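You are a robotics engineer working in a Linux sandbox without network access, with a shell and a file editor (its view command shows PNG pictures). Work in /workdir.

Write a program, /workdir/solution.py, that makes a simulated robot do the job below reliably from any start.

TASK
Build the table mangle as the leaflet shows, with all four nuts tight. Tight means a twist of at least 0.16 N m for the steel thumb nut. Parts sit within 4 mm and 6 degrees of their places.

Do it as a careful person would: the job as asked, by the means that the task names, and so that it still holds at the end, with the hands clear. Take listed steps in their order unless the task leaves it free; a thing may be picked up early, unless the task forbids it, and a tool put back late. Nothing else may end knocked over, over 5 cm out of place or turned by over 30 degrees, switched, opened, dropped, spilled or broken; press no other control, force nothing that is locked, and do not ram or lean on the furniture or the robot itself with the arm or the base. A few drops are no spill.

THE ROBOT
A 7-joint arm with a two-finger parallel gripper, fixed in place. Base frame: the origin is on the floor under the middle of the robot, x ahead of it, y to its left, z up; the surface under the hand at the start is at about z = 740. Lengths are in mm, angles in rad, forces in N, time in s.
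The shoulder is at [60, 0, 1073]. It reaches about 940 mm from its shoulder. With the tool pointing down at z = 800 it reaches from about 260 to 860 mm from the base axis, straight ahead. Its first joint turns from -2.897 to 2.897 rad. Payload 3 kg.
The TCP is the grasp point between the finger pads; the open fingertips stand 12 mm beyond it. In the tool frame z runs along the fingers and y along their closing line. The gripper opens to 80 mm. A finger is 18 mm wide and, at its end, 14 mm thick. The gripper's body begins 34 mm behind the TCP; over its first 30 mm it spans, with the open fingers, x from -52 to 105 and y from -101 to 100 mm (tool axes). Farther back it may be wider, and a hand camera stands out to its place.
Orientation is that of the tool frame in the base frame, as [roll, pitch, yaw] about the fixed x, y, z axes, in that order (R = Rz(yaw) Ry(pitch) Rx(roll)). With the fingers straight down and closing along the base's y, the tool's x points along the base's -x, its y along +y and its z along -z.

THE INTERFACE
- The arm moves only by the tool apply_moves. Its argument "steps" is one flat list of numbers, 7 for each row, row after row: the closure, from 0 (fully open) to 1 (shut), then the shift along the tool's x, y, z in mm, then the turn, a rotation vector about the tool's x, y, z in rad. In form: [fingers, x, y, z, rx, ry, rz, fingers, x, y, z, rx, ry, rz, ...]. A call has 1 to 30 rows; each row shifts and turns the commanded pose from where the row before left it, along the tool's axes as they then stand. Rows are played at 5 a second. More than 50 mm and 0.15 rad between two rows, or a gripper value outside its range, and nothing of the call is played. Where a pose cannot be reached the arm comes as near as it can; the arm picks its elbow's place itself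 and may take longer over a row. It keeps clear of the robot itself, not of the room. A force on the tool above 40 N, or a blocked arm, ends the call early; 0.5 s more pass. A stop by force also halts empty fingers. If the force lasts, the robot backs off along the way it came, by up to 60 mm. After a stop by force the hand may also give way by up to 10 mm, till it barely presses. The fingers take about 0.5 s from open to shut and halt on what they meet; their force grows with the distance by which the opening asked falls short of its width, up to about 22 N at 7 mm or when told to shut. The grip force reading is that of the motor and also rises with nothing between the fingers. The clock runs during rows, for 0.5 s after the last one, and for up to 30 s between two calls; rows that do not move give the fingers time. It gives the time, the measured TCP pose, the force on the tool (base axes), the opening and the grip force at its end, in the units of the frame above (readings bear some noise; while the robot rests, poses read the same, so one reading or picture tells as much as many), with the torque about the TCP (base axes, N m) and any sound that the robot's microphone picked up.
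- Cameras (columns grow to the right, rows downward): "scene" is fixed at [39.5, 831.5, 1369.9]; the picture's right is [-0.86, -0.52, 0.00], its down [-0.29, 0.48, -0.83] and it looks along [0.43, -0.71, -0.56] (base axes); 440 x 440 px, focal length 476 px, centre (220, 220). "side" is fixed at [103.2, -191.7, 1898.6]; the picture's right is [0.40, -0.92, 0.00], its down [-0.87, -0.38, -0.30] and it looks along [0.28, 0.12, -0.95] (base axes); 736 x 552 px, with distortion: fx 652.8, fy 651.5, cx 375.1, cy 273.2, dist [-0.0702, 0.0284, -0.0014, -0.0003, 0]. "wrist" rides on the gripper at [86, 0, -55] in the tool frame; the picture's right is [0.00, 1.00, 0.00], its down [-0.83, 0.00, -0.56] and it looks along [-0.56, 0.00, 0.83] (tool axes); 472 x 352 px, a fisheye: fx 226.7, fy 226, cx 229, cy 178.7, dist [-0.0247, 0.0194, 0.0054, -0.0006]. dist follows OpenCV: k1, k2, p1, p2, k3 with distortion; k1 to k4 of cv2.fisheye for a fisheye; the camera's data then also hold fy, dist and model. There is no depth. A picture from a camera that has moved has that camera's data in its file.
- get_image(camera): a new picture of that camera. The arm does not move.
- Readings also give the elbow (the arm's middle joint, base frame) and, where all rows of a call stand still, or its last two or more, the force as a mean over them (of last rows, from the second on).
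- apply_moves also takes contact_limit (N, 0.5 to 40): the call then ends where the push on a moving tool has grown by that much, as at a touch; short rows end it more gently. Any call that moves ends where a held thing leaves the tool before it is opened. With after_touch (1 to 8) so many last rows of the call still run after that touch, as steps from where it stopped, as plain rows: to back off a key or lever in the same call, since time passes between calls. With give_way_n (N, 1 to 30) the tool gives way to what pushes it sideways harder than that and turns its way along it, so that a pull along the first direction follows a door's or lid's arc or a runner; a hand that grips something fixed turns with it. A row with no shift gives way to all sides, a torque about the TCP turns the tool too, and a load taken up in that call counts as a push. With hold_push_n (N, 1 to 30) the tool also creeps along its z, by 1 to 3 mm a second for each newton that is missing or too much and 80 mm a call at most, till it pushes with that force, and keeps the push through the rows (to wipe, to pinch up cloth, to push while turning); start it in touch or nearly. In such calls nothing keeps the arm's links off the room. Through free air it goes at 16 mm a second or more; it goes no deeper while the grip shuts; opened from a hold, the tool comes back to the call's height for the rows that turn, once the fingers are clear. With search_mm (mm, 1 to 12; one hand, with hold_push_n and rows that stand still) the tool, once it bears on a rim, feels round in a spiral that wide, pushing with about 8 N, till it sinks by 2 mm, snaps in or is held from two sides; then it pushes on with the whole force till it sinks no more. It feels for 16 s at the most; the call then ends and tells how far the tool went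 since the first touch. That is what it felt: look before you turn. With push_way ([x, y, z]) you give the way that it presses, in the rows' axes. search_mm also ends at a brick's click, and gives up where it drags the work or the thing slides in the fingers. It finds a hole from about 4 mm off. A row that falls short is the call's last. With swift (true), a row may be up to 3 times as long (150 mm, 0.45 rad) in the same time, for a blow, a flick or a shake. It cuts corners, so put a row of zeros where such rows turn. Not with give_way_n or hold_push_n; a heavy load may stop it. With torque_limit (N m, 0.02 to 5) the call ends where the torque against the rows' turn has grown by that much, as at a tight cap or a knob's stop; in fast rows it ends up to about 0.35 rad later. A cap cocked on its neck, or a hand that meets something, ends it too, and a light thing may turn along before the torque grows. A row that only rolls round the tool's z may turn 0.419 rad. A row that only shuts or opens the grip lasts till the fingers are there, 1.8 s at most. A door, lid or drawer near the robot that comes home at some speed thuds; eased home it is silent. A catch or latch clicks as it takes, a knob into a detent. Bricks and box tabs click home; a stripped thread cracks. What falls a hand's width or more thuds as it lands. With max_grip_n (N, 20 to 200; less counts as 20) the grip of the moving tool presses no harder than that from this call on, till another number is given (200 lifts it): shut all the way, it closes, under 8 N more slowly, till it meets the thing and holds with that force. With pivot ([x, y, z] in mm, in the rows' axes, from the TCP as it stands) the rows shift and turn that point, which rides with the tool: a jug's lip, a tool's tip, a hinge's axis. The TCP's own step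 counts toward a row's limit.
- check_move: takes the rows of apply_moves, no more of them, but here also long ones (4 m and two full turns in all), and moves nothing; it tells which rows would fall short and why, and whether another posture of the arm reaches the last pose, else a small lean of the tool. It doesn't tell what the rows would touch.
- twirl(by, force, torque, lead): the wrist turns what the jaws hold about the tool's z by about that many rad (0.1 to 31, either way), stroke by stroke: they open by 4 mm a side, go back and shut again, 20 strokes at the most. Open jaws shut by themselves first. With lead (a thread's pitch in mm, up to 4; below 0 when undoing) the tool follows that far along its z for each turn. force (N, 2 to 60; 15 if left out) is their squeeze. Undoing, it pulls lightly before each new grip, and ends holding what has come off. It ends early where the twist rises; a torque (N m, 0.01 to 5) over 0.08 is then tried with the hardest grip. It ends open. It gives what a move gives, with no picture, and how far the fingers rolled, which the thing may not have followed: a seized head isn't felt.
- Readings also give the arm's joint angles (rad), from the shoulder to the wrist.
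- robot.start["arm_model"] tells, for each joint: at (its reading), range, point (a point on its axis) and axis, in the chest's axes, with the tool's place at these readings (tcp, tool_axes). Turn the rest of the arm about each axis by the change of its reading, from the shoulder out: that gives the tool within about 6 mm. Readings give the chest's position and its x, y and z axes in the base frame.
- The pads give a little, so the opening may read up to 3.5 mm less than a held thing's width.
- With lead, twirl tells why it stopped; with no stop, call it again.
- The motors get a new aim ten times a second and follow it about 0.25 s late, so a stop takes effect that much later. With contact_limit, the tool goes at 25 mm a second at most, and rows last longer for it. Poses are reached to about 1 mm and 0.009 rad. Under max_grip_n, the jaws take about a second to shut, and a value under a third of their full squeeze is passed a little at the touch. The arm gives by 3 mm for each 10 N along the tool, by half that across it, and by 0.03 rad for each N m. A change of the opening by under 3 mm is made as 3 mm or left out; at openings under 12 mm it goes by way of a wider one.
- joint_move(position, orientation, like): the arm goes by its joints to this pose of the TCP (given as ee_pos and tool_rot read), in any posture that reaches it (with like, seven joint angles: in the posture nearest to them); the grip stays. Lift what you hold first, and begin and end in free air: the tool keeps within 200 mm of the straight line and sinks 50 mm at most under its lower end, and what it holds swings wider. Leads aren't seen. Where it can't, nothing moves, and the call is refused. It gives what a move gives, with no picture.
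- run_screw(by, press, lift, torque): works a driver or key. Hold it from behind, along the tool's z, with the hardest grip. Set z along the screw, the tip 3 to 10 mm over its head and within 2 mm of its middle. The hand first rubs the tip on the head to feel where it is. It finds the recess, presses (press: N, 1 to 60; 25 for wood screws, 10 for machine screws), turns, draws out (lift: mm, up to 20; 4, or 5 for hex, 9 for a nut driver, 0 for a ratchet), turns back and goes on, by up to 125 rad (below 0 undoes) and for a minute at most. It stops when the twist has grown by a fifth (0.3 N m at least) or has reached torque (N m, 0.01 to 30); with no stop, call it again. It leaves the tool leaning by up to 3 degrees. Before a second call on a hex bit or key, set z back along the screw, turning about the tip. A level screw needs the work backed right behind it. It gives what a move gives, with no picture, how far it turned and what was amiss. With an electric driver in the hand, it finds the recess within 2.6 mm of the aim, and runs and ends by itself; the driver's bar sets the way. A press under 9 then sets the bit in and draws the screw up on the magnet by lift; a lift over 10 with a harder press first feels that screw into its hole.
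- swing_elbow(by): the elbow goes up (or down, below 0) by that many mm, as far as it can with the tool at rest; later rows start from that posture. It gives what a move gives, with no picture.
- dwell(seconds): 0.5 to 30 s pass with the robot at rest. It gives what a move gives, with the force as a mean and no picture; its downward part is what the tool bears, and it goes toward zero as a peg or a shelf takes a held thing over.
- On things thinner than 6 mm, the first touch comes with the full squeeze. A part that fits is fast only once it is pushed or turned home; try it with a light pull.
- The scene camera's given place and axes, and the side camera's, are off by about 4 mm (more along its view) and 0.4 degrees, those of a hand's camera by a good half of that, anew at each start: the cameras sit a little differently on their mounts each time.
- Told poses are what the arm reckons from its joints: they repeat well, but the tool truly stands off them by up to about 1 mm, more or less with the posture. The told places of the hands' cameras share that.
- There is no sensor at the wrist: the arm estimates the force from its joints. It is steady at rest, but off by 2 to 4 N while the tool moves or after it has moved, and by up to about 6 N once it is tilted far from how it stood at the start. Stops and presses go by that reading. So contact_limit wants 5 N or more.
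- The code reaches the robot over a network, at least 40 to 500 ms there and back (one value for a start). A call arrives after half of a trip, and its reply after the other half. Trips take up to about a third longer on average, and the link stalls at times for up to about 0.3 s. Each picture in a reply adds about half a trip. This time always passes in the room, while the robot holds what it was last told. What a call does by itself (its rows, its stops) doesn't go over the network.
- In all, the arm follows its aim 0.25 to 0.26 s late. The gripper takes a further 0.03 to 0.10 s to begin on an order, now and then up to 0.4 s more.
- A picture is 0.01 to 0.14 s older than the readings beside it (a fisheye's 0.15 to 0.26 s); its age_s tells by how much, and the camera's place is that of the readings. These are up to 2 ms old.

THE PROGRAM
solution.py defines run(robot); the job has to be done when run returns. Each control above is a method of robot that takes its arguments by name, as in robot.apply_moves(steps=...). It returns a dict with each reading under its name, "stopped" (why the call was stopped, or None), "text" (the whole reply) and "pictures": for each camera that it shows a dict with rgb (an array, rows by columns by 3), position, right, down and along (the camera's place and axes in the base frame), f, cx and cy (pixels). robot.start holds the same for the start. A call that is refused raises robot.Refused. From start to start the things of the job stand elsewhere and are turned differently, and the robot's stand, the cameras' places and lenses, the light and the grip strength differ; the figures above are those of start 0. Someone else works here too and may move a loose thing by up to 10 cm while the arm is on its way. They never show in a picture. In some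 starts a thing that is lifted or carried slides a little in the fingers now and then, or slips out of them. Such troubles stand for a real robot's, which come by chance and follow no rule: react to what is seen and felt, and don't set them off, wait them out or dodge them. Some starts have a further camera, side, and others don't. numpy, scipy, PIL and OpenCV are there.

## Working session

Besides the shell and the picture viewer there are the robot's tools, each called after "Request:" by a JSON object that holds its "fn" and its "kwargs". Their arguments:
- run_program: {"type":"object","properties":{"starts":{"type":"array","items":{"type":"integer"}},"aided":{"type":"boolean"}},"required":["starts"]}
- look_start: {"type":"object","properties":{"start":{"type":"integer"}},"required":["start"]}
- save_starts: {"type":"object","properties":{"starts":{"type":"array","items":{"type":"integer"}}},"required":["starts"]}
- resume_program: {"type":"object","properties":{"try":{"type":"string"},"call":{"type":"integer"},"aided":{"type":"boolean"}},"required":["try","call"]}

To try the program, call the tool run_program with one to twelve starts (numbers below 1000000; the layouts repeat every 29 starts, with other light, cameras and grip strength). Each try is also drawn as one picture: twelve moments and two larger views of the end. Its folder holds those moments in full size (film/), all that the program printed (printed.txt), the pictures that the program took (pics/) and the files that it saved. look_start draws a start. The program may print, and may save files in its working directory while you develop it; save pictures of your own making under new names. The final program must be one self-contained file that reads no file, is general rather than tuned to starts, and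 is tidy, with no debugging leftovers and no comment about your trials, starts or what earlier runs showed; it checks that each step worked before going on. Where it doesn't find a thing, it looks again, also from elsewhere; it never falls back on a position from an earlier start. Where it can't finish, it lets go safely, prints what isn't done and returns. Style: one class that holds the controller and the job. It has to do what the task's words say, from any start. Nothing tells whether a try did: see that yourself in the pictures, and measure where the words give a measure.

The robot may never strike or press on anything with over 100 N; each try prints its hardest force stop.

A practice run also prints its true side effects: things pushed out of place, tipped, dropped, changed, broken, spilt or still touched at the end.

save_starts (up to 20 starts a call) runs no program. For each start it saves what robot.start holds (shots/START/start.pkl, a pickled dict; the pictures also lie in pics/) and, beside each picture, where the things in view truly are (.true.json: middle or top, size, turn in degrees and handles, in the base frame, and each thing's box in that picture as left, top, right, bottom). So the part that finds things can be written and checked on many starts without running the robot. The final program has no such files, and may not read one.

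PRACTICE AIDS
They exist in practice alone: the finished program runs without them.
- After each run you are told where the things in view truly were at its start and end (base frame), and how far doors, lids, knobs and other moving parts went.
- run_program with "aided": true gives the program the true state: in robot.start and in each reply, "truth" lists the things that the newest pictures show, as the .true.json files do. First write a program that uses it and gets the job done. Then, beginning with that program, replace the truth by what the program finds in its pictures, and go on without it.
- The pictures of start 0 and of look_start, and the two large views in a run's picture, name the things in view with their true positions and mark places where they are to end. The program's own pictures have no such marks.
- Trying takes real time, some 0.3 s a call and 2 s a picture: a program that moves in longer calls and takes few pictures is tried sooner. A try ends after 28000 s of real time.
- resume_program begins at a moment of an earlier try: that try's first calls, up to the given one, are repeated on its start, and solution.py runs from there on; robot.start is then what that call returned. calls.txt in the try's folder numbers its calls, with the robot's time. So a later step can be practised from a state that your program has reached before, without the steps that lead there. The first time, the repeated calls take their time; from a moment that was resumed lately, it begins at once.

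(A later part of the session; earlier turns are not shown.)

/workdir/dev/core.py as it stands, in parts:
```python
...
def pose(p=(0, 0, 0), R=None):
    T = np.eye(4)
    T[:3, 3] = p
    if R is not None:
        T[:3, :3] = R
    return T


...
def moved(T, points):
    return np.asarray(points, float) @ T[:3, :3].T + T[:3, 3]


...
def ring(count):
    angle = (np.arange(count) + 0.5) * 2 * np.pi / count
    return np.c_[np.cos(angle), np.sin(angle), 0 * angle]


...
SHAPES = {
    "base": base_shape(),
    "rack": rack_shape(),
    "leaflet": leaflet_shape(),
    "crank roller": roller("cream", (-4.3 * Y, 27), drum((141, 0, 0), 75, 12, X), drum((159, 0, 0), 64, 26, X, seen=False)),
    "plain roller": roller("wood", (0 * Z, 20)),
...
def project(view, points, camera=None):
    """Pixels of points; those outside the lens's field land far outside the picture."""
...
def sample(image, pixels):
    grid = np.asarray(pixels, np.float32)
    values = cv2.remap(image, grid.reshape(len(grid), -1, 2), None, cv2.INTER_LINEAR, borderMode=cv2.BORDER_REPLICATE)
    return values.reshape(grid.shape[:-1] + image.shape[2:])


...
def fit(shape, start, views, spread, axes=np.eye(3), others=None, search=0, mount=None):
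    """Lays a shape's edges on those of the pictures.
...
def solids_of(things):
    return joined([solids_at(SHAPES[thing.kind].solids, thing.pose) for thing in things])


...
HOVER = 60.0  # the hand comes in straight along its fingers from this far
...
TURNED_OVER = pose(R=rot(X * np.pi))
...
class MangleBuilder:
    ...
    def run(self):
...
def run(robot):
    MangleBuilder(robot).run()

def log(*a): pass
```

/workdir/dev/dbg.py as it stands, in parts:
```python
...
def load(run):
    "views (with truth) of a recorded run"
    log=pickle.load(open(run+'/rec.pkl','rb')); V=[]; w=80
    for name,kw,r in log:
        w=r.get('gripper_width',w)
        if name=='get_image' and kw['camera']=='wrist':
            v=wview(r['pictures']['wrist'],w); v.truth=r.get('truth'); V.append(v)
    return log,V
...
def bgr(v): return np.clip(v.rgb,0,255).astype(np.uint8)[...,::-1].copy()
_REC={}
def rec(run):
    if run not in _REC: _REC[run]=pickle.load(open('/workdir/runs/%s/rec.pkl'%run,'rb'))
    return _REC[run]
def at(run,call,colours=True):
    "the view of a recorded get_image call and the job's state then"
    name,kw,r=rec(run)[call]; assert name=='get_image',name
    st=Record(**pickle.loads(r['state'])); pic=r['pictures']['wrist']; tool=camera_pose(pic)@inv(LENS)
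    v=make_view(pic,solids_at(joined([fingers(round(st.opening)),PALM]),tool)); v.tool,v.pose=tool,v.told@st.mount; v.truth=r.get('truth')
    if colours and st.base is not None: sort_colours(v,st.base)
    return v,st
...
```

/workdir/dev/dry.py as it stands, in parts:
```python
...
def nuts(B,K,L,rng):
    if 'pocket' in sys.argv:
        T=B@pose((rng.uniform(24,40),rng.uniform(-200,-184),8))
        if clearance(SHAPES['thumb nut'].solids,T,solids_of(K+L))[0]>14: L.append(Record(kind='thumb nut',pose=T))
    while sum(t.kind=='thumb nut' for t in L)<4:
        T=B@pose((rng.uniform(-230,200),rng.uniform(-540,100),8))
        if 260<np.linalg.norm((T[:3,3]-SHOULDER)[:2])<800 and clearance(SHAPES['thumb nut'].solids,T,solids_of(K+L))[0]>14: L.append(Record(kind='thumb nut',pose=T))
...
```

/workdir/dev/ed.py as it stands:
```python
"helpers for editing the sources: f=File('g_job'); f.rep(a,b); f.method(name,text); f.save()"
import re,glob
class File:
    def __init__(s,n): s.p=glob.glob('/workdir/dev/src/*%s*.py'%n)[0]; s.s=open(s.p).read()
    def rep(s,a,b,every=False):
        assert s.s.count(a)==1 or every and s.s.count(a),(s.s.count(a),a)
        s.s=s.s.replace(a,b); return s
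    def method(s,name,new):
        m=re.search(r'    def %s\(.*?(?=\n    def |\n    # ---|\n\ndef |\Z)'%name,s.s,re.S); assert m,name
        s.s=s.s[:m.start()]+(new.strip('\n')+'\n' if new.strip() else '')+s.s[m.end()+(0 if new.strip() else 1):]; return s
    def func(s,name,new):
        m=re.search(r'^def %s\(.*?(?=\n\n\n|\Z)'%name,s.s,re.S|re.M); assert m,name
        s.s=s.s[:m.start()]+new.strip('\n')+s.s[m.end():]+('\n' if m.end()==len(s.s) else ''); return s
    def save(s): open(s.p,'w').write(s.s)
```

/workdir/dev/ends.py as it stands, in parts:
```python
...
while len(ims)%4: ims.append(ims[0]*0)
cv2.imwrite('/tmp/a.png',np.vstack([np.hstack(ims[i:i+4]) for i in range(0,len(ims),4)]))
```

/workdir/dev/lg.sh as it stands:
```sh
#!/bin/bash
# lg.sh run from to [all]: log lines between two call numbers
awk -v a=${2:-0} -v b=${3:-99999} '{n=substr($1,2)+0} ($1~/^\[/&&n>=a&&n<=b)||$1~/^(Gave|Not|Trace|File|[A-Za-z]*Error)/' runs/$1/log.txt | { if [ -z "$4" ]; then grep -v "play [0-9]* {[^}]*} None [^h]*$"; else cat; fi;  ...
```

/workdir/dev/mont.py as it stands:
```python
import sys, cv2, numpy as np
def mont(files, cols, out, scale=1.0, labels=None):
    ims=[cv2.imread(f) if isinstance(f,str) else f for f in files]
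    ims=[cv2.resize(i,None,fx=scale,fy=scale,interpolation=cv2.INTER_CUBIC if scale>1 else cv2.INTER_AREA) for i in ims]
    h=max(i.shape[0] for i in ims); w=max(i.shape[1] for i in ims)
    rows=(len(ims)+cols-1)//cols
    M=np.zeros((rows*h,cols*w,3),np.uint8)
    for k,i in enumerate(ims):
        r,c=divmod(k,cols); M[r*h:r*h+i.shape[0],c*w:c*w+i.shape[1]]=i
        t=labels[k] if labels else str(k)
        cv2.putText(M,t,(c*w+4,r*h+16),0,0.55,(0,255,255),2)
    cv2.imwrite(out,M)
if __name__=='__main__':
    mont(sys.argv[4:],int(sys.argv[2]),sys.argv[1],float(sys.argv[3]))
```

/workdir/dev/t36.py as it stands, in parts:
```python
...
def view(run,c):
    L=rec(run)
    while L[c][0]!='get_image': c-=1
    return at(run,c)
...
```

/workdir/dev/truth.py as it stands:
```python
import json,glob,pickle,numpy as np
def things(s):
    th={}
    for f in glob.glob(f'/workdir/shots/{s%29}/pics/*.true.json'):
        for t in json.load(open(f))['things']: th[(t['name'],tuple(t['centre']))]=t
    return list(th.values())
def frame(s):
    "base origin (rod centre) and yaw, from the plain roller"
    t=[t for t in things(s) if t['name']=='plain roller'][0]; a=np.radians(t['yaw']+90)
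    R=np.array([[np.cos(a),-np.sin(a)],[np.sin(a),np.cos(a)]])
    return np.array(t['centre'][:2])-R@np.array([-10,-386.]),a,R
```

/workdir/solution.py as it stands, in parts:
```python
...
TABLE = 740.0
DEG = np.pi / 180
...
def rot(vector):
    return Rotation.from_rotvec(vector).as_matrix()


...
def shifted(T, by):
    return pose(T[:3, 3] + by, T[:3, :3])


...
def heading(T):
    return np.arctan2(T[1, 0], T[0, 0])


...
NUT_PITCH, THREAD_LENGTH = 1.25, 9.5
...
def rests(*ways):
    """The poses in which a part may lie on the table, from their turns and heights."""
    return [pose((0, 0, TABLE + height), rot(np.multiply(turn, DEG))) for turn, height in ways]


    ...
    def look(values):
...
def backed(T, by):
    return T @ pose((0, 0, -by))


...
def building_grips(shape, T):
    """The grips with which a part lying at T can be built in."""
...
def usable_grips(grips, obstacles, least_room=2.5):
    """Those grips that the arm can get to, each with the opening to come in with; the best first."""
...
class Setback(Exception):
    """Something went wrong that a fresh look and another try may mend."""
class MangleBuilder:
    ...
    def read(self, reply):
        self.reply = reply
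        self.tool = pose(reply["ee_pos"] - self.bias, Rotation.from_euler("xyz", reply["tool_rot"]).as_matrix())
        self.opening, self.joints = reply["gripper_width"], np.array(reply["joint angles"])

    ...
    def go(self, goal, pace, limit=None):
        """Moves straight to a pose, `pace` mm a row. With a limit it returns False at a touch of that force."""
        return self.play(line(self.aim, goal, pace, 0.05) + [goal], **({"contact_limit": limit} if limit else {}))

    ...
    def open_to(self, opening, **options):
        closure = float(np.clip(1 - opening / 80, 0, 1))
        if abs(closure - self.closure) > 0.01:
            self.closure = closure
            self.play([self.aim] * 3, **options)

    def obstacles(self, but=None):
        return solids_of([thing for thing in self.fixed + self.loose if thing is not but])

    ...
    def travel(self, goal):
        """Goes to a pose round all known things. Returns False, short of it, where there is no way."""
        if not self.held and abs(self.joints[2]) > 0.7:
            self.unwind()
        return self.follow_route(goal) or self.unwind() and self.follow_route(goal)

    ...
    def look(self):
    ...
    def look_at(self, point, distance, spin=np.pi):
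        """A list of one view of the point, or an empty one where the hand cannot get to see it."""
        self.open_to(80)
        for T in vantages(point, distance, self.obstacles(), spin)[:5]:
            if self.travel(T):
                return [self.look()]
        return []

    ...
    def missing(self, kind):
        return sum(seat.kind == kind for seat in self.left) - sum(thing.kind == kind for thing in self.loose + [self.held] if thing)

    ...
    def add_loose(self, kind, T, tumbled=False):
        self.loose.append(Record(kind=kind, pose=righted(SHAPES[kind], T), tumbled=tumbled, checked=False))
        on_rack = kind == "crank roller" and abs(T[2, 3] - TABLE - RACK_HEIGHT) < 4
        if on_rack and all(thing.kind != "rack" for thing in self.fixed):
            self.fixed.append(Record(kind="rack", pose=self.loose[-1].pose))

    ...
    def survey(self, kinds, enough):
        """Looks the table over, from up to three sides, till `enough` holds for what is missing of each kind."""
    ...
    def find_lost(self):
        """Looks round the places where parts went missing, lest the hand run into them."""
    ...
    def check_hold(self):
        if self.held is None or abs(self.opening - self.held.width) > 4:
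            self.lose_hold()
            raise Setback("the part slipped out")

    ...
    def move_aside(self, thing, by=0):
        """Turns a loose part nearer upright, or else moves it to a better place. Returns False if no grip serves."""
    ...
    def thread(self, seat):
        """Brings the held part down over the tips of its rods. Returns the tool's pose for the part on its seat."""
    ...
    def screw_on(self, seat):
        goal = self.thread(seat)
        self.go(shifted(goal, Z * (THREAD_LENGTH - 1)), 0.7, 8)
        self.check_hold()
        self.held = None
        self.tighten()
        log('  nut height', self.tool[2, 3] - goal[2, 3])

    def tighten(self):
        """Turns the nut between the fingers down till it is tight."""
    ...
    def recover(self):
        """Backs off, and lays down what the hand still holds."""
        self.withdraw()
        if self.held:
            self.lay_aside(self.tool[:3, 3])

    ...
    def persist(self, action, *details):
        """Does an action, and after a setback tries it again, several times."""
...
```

```bash
cd /workdir; dev/lg.sh 042_start475 622 800 | cut -c1-150; dev/lg.sh 033_start452 575 760 | cut -c1-150
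```

```text
[622] seat 0.75 first 0.75 rest 0.50 n56 [0.3 -0. 0.8] 0.5 deg match 0.3
[622] STEP 18 thumb nut clock 1494.0
[622] TAKE thumb nut [-105.7 -148.9 7.5] w 25.7 40 lean 46 cost 9.7
[627] hover 1.00 0.69 [0.1 -0. 0. ]
[635] LAY thumb nut [-190. -300. 14.1] [0.9 -0.4 -0.3]
[646] unwound [-1. -0.2 0. 2.3 -0. 1. -0. ] [-0. 0. -0.3] None
[666] unwound [0.9 -0.2 0. 2.4 0. 1. -0. ] [-0.2 0. 0. ] None
[684] unwound [-1. -0.2 -0. 2.3 -0. 1. 0. ] [-0.3 -0.3 0.3] None
[696] unwound [1. -0.2 0. 2.3 0. 1. -0. ] [0.1 -0.1 0.1] None
[714] unwound [-1. -0.2 -0. 2.3 -0. 1. 0. ] [0.7 0. -0.5] None
[726] unwound [0.9 -0.2 0. 2.3 0. 1. -0. ] [0.1 0.1 -0.1] None
[744] unwound [-1.1 -0.2 -0. 2.3 -0. 1. 0. ] [-0.2 -0.2 -0.2] None
[747] found thumb nut 0.84 False [300.5 -353.5 753. ] [0. 1. 0.]
[747] TAKE thumb nut [-193.8 -303.6 12.5] w 25.7 40 lean 46 cost 5.6
[752] hover 0.62 0.57 [1. -0.2 -0. ]
[760] LAY thumb nut [-190. -300. 11.3] [-0. 0.3 1. ]
[762] play 9 L10 row 9: TOUCH [301.1 -352.4 760.3] [-0.9 -1.2 4.1] 23.1 [-1.0, -1.4, 0.4]
[768] unwound [-1. -0.2 0. 2.3 -0. 1. 0. ] [0. -0.3 -0.4] None
[774] found thumb nut 1.14 False [315.5 -345. 748.1] [0. 0. 1.]
[774] TAKE thumb nut [-178.8 -295.1 7.5] w 25.7 40 lean 0 cost 0.0
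[779] hover 0.92 0.60 [0.4 -0.3 0. ]
[789] hold 0.54 n53 [-0. -0.4 -0.9] [-0. -0. -0.]
[789] slid 0.63 n53 [-0. -0.1 -1.6] [0. -0. 0.]
[789] base 0.81 n136 [-0.2 -0.3 -0.1]
[792] play 6 L8 row 5: TOUCH [520.9 -160.4 909.4] [0.5 0. 1. ] 25.1 [0.1, 1.6, -2.1]
[793] twirl None [521.2 -159.6 904.9] 39.3 ['fingers rolled: 17.628']
[794] twirl None [521. -160. 901.] 39.1 ['fingers rolled: 15.882']
[795] twirl the twist at the wrist rose to the torque asked for [521.3 -160. 900.4] 39.3 ['fingers rolled: 4.328']
[795] nut height 0.5212190127405165
[800] seat 0.72 first 0.72 rest 0.61 n58 [0.2 0.2 1.3] 0.3 deg match 0.0
[800] STEP 19 feed board clock 1951.8
[575] play 5 {} row 5: the held thing left the tool [357.1 -362.6 784.4] [0.1 -0.4 0.5] 0.0 [1.2, 0.9, -0.2]
[575] SETBACK row 5: the held thing left the tool
[583] found thumb nut 1.16 False [373.8 -325.4 747.9] [0. 0. -1.]
[583] TAKE thumb nut [-191.7 -264. 7.8] w 25.7 40 lean 0 cost 0.0
[588] hover 0.96 0.66 [0.4 0.2 -0.1]
[596] hold 0.56 n52 [0. 0.4 -0.6] [0. -0. -0.]
[596] slid 0.55 n52 [0. 0.3 -0.6] [-0. 0. -0.]
[596] base 0.74 n138 [0.2 0.3 -0. ]
[601] twirl None [570.3 160.4 905.3] 39.9 ['fingers rolled: 17.104']
[602] twirl None [570.3 160.7 900.5] 37.8 ['fingers rolled: 18.85']
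[603] twirl the twist at the wrist rose to the torque asked for [570.6 161. 900.5] 37.1 ['fingers rolled: 2.164']
[603] nut height 0.4368831306009042
[608] seat 0.55 first 0.55 rest 0.51 n52 [0.1 0.3 1.3] 0.2 deg match 0.5
[608] STEP 17 thumb nut clock 1412.6
[608] CLEAR thumb nut 229 True
[608] TAKE thumb nut [-238.2 -126.9 8.2] w 25.7 40 lean 15 cost 3.2
[613] hover 0.98 0.68 [-0.4 0.6 -0. ]
[621] LAY thumb nut [-210. -220. 8.2] [0. 0. 1.]
[625] TAKE thumb nut [-210. -220. 8.2] w 25.7 40 lean 0 cost 0.2
[629] hover 1.00 0.70 [0.3 0.5 -0. ]
[638] hold 0.60 n52 [0. -0.1 -0.8] [-0. 0. 0.]
[638] slid 0.62 n52 [0. -0.1 -1. ] [-0. -0. 0.]
[638] base 0.69 n100 [-0. -0. -0.]
[642] play 6 L8 row 6: TOUCH [519. -59. 909.3] [0.3 0. 0.4] 23.4 [-0.7, 1.2, 0.9]
[643] twirl None [517.9 -59.4 905.5] 37.8 ['fingers rolled: 17.453']
[644] twirl None [518. -59. 901.7] 37.8 ['fingers rolled: 15.708']
[645] twirl the twist at the wrist rose to the torque asked for [518. -59. 901.5] 37.4 ['fingers rolled: 4.328']
[645] nut height 1.1498322762917041
[650] seat 0.68 first 0.68 rest 0.53 n57 [0.2 -0. 1.8] 0.1 deg match -0.2
[650] STEP 18 thumb nut clock 1632.9
[650] TAKE thumb nut [-170.2 -376.3 8. ] w 25.7 40 lean 46 cost 6.4
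[655] hover 0.83 0.61 [0.3 1. 0. ]
[663] LAY thumb nut [-170. -380. 14.8] [-0.2 -0.9 -0.3]
[671] unwound [-0.9 -0.2 -0. 2.3 0. 1. 0. ] [-0.5 -0.1 -0.2] None
[677] found thumb nut 1.11 False [355.9 -344.2 748. ] [0. 0. 1.]
[677] TAKE thumb nut [-188.1 -395.1 8.2] w 25.7 40 lean 0 cost 0.0
[682] hover 0.91 0.59 [0.4 -0.5 0. ]
[690] hold 0.64 n53 [0. -0. -0.9] [-0. -0. -0.]
[690] slid 0.63 n53 [0. 0.1 -1.1] [0. -0. -0.]
[690] base 0.71 n137 [0.1 0. 0. ]
[693] play 6 L8 row 5: TOUCH [570.2 -59.1 909.1] [0.2 0. 0.9] 24.8 [2.7, 0.8, -0.8]
[694] twirl None [570.2 -59.3 905.1] 38.8 ['fingers rolled: 17.453']
[695] twirl None [570.1 -59.5 900.4] 37.8 ['fingers rolled: 19.024']
[696] twirl the twist at the wrist rose to the torque asked for [570.2 -59.2 900.2] 37.1 ['fingers rolled: 0.977']
[696] nut height 0.4790860790011493
[701] seat 0.60 first 0.60 rest 0.40 n53 [0.3 0.2 1.4] 0.1 deg match 0.8
[701] STEP 19 feed board clock 1865.9
[707] twirl the twist at the wrist rose to the torque asked for [518.5 161.2 901.3] 40.2 ['fingers rolled: 0.663']
[714] twirl the twist at the wrist rose to the torque asked for [570. 160.9 903.9] 39.2 ['fingers rolled: 4.643']
[721] twirl the twist at the wrist rose to the torque asked for [518.2 -58.8 901.2] 39.2 ['fingers rolled: 0.838']
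[728] twirl the twist at the wrist rose to the torque asked for [569.7 -58.9 902.7] 39.2 ['fingers rolled: 0.681']
[729] TAKE feed board [-163.1 -96. 7.5] w 48.0 62 lean 0 cost 0.5
[734] hover 1.28 0.92 [-0.5 0.5 0.2]
[744] hold 0.74 n111 [0.1 0.1 -0.2] [-0. -0.2 0.2]
[744] slid 0.74 n111 [0.1 0.1 -0.2] [-0. -0.2 0.2]
[744] base 0.62 n10 [-0.4 -0.2 0. ]
[747] hold 0.85 n111 [-0.1 -0.1 -0.2] [-0. -0. -0.]
[747] slid 0.85 n111 [-0.1 -0.1 -0.2] [-0. -0. -0.]
[758] unwound [0.1 -0.2 0. 2.4 0. 1. -0. ] [-0.4 -0.4 -0.3] None
```

```bash
cd /workdir; cat dev/tail.py dev/build.py; python - <<'E'
import json,glob
f=sorted(glob.glob('/workdir/shots/*/pics/*wrist.true.json')+glob.glob('/workdir/shots/*/*/*scene*.true.json'))[0]
d=json.load(open(f)); print(f); print([t for t in (d if isinstance(d,list) else d.get('things',d)) if 'nut' in t['name']][:1])
E
```

```text
# ---- dev recorder
import pickle, traceback, time
np.set_printoptions(suppress=True, precision=1, linewidth=200)
CALLS=[0]
def log(*a): print('[%d]'%CALLS[0],*a,flush=True)
class Recorder:
    def __init__(s, robot):
        s.robot=robot; s.start=robot.start; s.Refused=robot.Refused; s.log=[('start',{},robot.start)]; s.job=None
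    def __getattr__(s, name):
        def call(**kw):
            r=getattr(s.robot,name)(**kw); CALLS[0]+=1
            if name=='get_image' and s.job is not None:
                j=s.job; r['state']=pickle.dumps({k:getattr(j,k) for k in ('mount','base','fixed','loose','held','opening','outline','lost','unconfirmed')})
            s.log.append((name,kw,r)); return r
        return call
def run(robot):
    rec=Recorder(robot); t0=time.time()
    import contextlib
    try:
        with open('log.txt','w') as f, contextlib.redirect_stdout(f):
            rec.job=MangleBuilder(rec)
            try: rec.job.run()
            except Exception: traceback.print_exc(file=f)
    finally: pickle.dump(rec.log,open('rec.pkl','wb'))
    L=open('log.txt').read().split('\n')
    print('calls',CALLS[0],'real %.0f cpu %.0f'%(time.time()-t0,time.process_time()),*[l[:110] for l in L if l.startswith(('Gave','Not b','Trace')) or 'Done' in l or 'Error' in l],sep=' | ')
"python dev/build.py [dev]: concatenates dev/src into dev/core.py (and solution.py with final / dev)"
import glob,sys
src=''.join(open(f).read() for f in sorted(glob.glob('/workdir/dev/src/*.py')))
open('/workdir/dev/core.py','w').write(src+'\ndef log(*a): pass\n')
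if 'final' in sys.argv:
    import re
    open('/workdir/solution.py','w').write(''.join(l for l in src.splitlines(True) if not re.search(r'(^|[ :])log\(',l)))
if 'dev' in sys.argv: open('/workdir/solution.py','w').write(src+open('/workdir/dev/tail.py').read())
/workdir/shots/0/pics/000_scene.true.json
[]
```

```bash
cd /workdir; cat > /tmp/c.py <<'E'
import sys; sys.path.insert(0,'/workdir/dev')
from dbg import *
def crop(run,c,P,h=32,k=5):
    v,st=at(run,c,False)
    px=project(v,np.array(P,float)[None])[0]
    im=bgr(v); x,y=np.clip(px-h,0,np.array(im.shape[1::-1])-2*h).astype(int)
    im=cv2.resize(im[y:y+2*h,x:x+2*h],None,fx=k,fy=k,interpolation=cv2.INTER_CUBIC); cv2.putText(im,run[-3:]+':'+str(c),(5,20),0,.7,(0,0,255),2); return im
a='042_start475';b='033_start452'
ims=[crop(a,598,(388.8,-199,748)),crop(a,627,(388.8,-199,748)),crop(a,747,(300.5,-353.5,753)),crop(a,752,(300.5,-353.5,753)),crop(a,779,(315.5,-345,748)),
crop(b,583,(373.8,-325.4,748)),crop(b,655,(373.8,-325.4,748)),crop(b,677,(355.9,-344.2,748)),crop(b,682,(355.9,-344.2,748)),crop(b,629,(355.9,-344.2,748))]
cv2.imwrite('/tmp/a.png',np.vstack([np.hstack(ims[:5]),np.hstack(ims[5:])]))
E
python /tmp/c.py
```

```text
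(no output)
```

View /tmp/a.png

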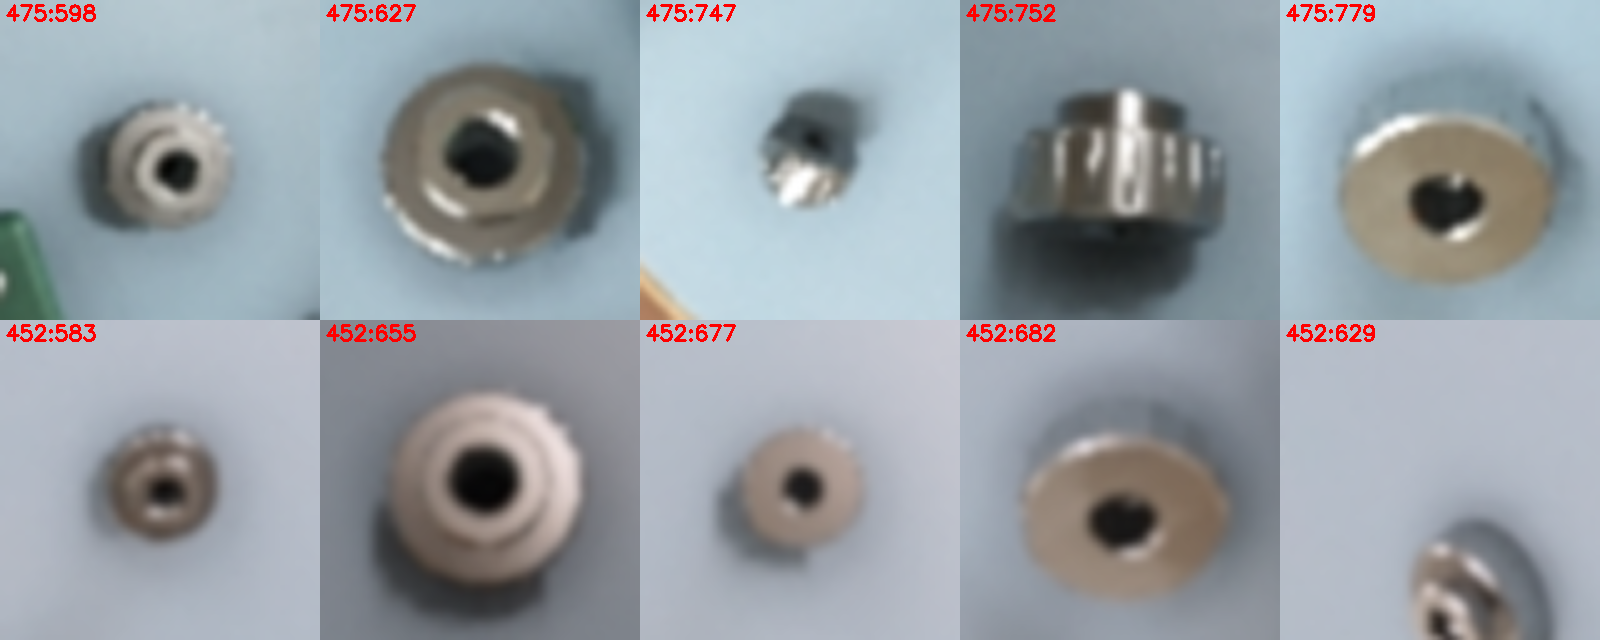

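```bash
cd /workdir; cat > dev/t70.py <<'E'
from dbg import *
import re,dbg
# collect nut views: (run, call, view, pose, known, flipped, kind of view)
FL={('042_start477',509),('042_start475',627),('033_start452',655)}
out=[]
for run in sorted(os.listdir('runs')):
    if not (run[:3] in ('033','039','042') and os.path.exists('runs/%s/rec.pkl'%run)): continue
    k=None
    for l in open('runs/%s/log.txt'%run):
        m=re.match(r'\[(\d+)\] TAKE (\w+ \w+)',l)
        if m: k=m.group(2)
        m=re.match(r'\[(\d+)\] hover (\S+) (\S+)',l)
        if m and k=='thumb nut' and float(m.group(3))>0.4:
            c=int(m.group(1)); v,st=at(run,c)
            aimp=moved(v.tool,Z*HOVER)
            t=min([t for t in st.loose if t.kind==k],key=lambda t:np.linalg.norm(t.pose[:3,3]-aimp))
            if abs(t.pose[2,2])<0.9: continue
            known=[o for o in st.fixed+st.loose if o is not t]
            v.shades={}; v.colours={c:v.colours[c] for c in ('steel',)}
            out.append((run,c,v,t.pose,known,(run,c) in FL))
    dbg._REC.clear()
print(len(out)); pickle.dump(out,open('/tmp/nuts.pkl','wb'))
E
time python dev/t70.py; ls -la /tmp/nuts.pkl
```

```text
189
-rw-r--r-- 1 agent agent 692192483 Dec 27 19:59 /tmp/nuts.pkl
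real	0m55.179s
user	0m47.053s
sys	0m7.588s
```

```bash
cd /workdir; cat > dev/t71.py <<'E'
from dbg import *
D=pickle.load(open('/tmp/nuts.pkl','rb')); sh=SHAPES['thumb nut']; R=[]
def rough(T,view,radii=np.arange(5.5,11.1,0.5)):
    P=moved(T,radii[:,None,None]*ring(24)+8*Z); px=project(view,P)
    g=np.log(sample(view.rgb,px).mean(2)+10)
    d=np.abs(np.diff(g,axis=0)).sum(0)
    rng=g.max(0)-g.min(0)
    return np.median(rng), np.percentile(rng,30),np.percentile(rng,70), np.median(d)
for run,c,v,T,known,fl in D:
    others=solids_of(known); spread=(3,3,.5,0,0,.2)
    U=pose(T[:3,3]); 
    up=fit(sh,U,[v],spread,others=others,search=5); dn=fit(sh,U@TURNED_OVER,[v],spread,others=others,search=5)
    R.append((run,c,fl,up.score,up.count,dn.score,dn.count,*rough(up.pose,v), up.count*(up.score-.35)-dn.count*(dn.score-.35)))
A=np.array([r[3:] for r in R if not r[2]])
print(np.percentile(A,[0,1,5,50,95,99,100],axis=0))
for r in R:
    if r[2]: print(r[:3],np.array(r[3:]))
for r in sorted([r for r in R if not r[2]],key=lambda r:-r[7])[:8]: print(r[:3],np.array(r[3:]))
for r in sorted([r for r in R if not r[2]],key=lambda r:r[-1])[:5]: print(r[:3],np.array(r[3:]))
E
time python dev/t71.py
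```

```text
[[ 0.47 40.57  0.19 37.65  0.02  0.02  0.03  0.03 -2.71]
 [ 0.49 49.81  0.2  63.04  0.05  0.03  0.07  0.08 -0.44]
 [ 0.53 59.15  0.22 66.59  0.06  0.04  0.08  0.08  3.55]
 [ 0.64 61.95  0.42 79.96  0.09  0.07  0.13  0.13 13.84]
 [ 0.75 64.73  0.54 80.85  0.15  0.1   0.29  0.22 27.13]
 [ 0.78 65.48  0.56 81.44  0.22  0.13  0.43  0.28 30.85]
 [ 0.85 65.63  0.59 81.55  0.37  0.19  0.49  0.4  31.52]]
('033_start452', 655, True) [  0.47  49.83   0.61  66.75   0.33   0.24   0.37   0.45 -11.18]
('042_start475', 627, True) [ 0.66 49.53  0.69 65.78  0.35  0.3   0.42  0.47 -6.7 ]
('042_start477', 509, True) [  0.5   62.28   0.68  80.88   0.61   0.31   0.69   0.85 -17.61]
('042_start473', 575, False) [ 0.47 64.63  0.38 71.21  0.37  0.19  0.48  0.4   5.68]
('042_start477', 547, False) [ 0.59 62.06  0.27 80.46  0.23  0.13  0.27  0.26 21.4 ]
('039_start466', 546, False) [ 0.72 59.83  0.59 77.36  0.22  0.12  0.31  0.24  3.52]
('033_start438', 555, False) [ 0.62 59.67  0.5  75.96  0.21  0.1   0.49  0.28  4.54]
('042_start476', 536, False) [ 0.7  60.17  0.56 77.69  0.18  0.14  0.39  0.28  4.38]
('039_start468', 617, False) [ 0.66 59.15  0.54 75.96  0.17  0.12  0.33  0.22  3.52]
('039_start468', 562, False) [ 0.57 62.76  0.31 80.63  0.17  0.08  0.22  0.21 16.92]
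('033_start435', 661, False) [ 0.57 62.18  0.42 80.07  0.16  0.13  0.2   0.21  7.65]
('042_start486', 680, False) [ 0.48 60.17  0.49 76.56  0.15  0.1   0.26  0.24 -2.71]
('039_start470', 638, False) [ 0.55 61.56  0.51 79.71  0.06  0.05  0.07  0.08 -0.52]
('033_start451', 592, False) [ 0.49 59.5   0.47 76.32  0.12  0.08  0.2   0.17 -0.43]
('033_start463', 919, False) [ 0.6  59.67  0.54 76.31  0.15  0.12  0.19  0.18  0.17]
('042_start481', 672, False) [ 0.57 59.83  0.52 77.35  0.12  0.09  0.16  0.19  0.41]
real	0m14.301s
user	0m12.937s
sys	0m1.487s
```

```bash
cd /workdir; cp -r dev/src dev/bak/src042; cat > /tmp/e.py <<'E'
import sys; sys.path.insert(0,'/workdir/dev')
from ed import File
f=File('d_detect')
f.rep('''    fits = [result] + [fit(shape, result.pose @ turn, chosen, spread, others=others) for turn in shape.lookalikes]
    result = max(fits, key=lambda one: one.count * (one.score - 0.35) + (8 if shape.form == "collar" else 2) * (one is result))
''','''    fits = [result] + [fit(shape, result.pose @ turn, chosen, spread, others=others) for turn in shape.lookalikes]
    if shape.form == "collar":  # the fit of a nut the wrong way up may have strayed
        fits += [fit(shape, start @ turn, chosen, spread, others=others, search=5) for turn in shape.lookalikes for start in (T, result.pose)]
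    log('   ways', kind, T[2, 2].round(1), len(chosen), *['%.1f' % (one.count * (one.score - 0.35)) for one in fits]) if kind == 'thumb nut' else 0
    result = max(fits, key=lambda one: one.count * (one.score - 0.35) + (5 if shape.form == "collar" else 2) * (one is result))
''')
f.save()
f=File('g_job')
f.rep('''            self.add_loose(kind, pose((*T[:2, 3], 0), rot(Z * heading(T))) @ shape.rests[0])
''','''            level = pose((*T[:2, 3], 0), rot(Z * heading(T))) @ shape.rests[0]
            self.add_loose(kind, level if T[2, 2] > 0 else level @ TURNED_OVER)
''')
f.method('screw_on','''    def screw_on(self, seat):
        """Lowers a nut on to its thread and turns it tight. One that is upside down slides over the thread."""
        goal = self.thread(seat)
        caught = self.tool[2, 3] > goal[2, 3] + THREAD_LENGTH / 2 and not self.go(shifted(goal, Z * (THREAD_LENGTH - 6)), 0.7, 8)
        self.check_hold()
        log('  caught', caught, self.tool[2, 3] - goal[2, 3])
        if not caught:
            self.held.pose = self.held.pose @ TURNED_OVER
            self.go(shifted(self.aim, 30 * Z), 2.5, 12)
            raise Setback("the nut does not catch its thread")
        self.held = None
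        self.tighten()
        log('  nut height', self.tool[2, 3] - goal[2, 3])
''')
f.save()
E
python /tmp/e.py; cat > dev/x_flip.py <<'E'
def nut_truth(j,P):
    r=j.robot.get_image(camera='wrist')
    T=[t for t in r.get('truth',[]) if 'nut' in t['name']]
    t=min(T,key=lambda t:np.linalg.norm(np.array(t['centre'])[:2]-P[:2]),default=None)
    return t and (t['centre'],t.get('tilt'))
def experiment(j):
    j.persist(j.locate_base); j.persist(j.take_inventory)
    sh=SHAPES['thumb nut']; keep=sh.lookalikes
    nuts=[t for t in j.loose if t.kind=='thumb nut']
    nut=min(nuts,key=lambda t:abs(np.linalg.norm(t.pose[:2,3])-520)); rest=[t for t in nuts if t is not nut]
    cur=lambda: next((t for t in j.loose if t.kind=='thumb nut' and all(t is not o for o in rest)),None)
    take=j.take
    def blind(*a):
        sh.lookalikes=[]
        try: return take(*a)
        finally: sh.lookalikes=keep
    for k in range(4):
        nut=cur()
        if nut is None:
            j.survey(['thumb nut'],lambda kind: not j.missing(kind)); nut=cur()
            if nut is None: log('NOT FOUND'); return
        log('STATE',nut.pose[:3,3],nut.pose[2,2],nut_truth(j,nut.pose[:3,3]))
        if nut.pose[2,2]<-0.9: break
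        nut.pose=nut.pose@TURNED_OVER; j.take=blind
        try: log('moved',j.move_aside(nut))
        except Setback as s:
            log('SETBACK',s); nut.pose=nut.pose@TURNED_OVER; j.recover(); j.find_lost()
        j.take=take
    nut=cur()
    if nut is None: return
    for spin in (180,270,90):
        for v in j.look_at((*nut.pose[:2,3],TABLE),260,spin*DEG): log('FAR',nut.pose[:3,3],nut_truth(j,nut.pose[:3,3]))
    j.open_to(40)
    G=usable_grips(building_grips(sh,pose(nut.pose[:3,3])),j.obstacles(nut))
    for g in G[:1]+G[len(G)//3:][:1]+G[2*len(G)//3:][:1]:
        if j.travel(backed(g.tool,HOVER)): j.look(); log('NEAR',nut.pose[:3,3],nut_truth(j,nut.pose[:3,3]))
    log('Done')
E
python dev/build.py dev; sed -i 's/try: rec.job.run()/try: experiment(rec.job)/' solution.py; cat dev/x_flip.py >> solution.py; python -c "import ast;ast.parse(open('solution.py').read())"
```

```text
(no output)
```

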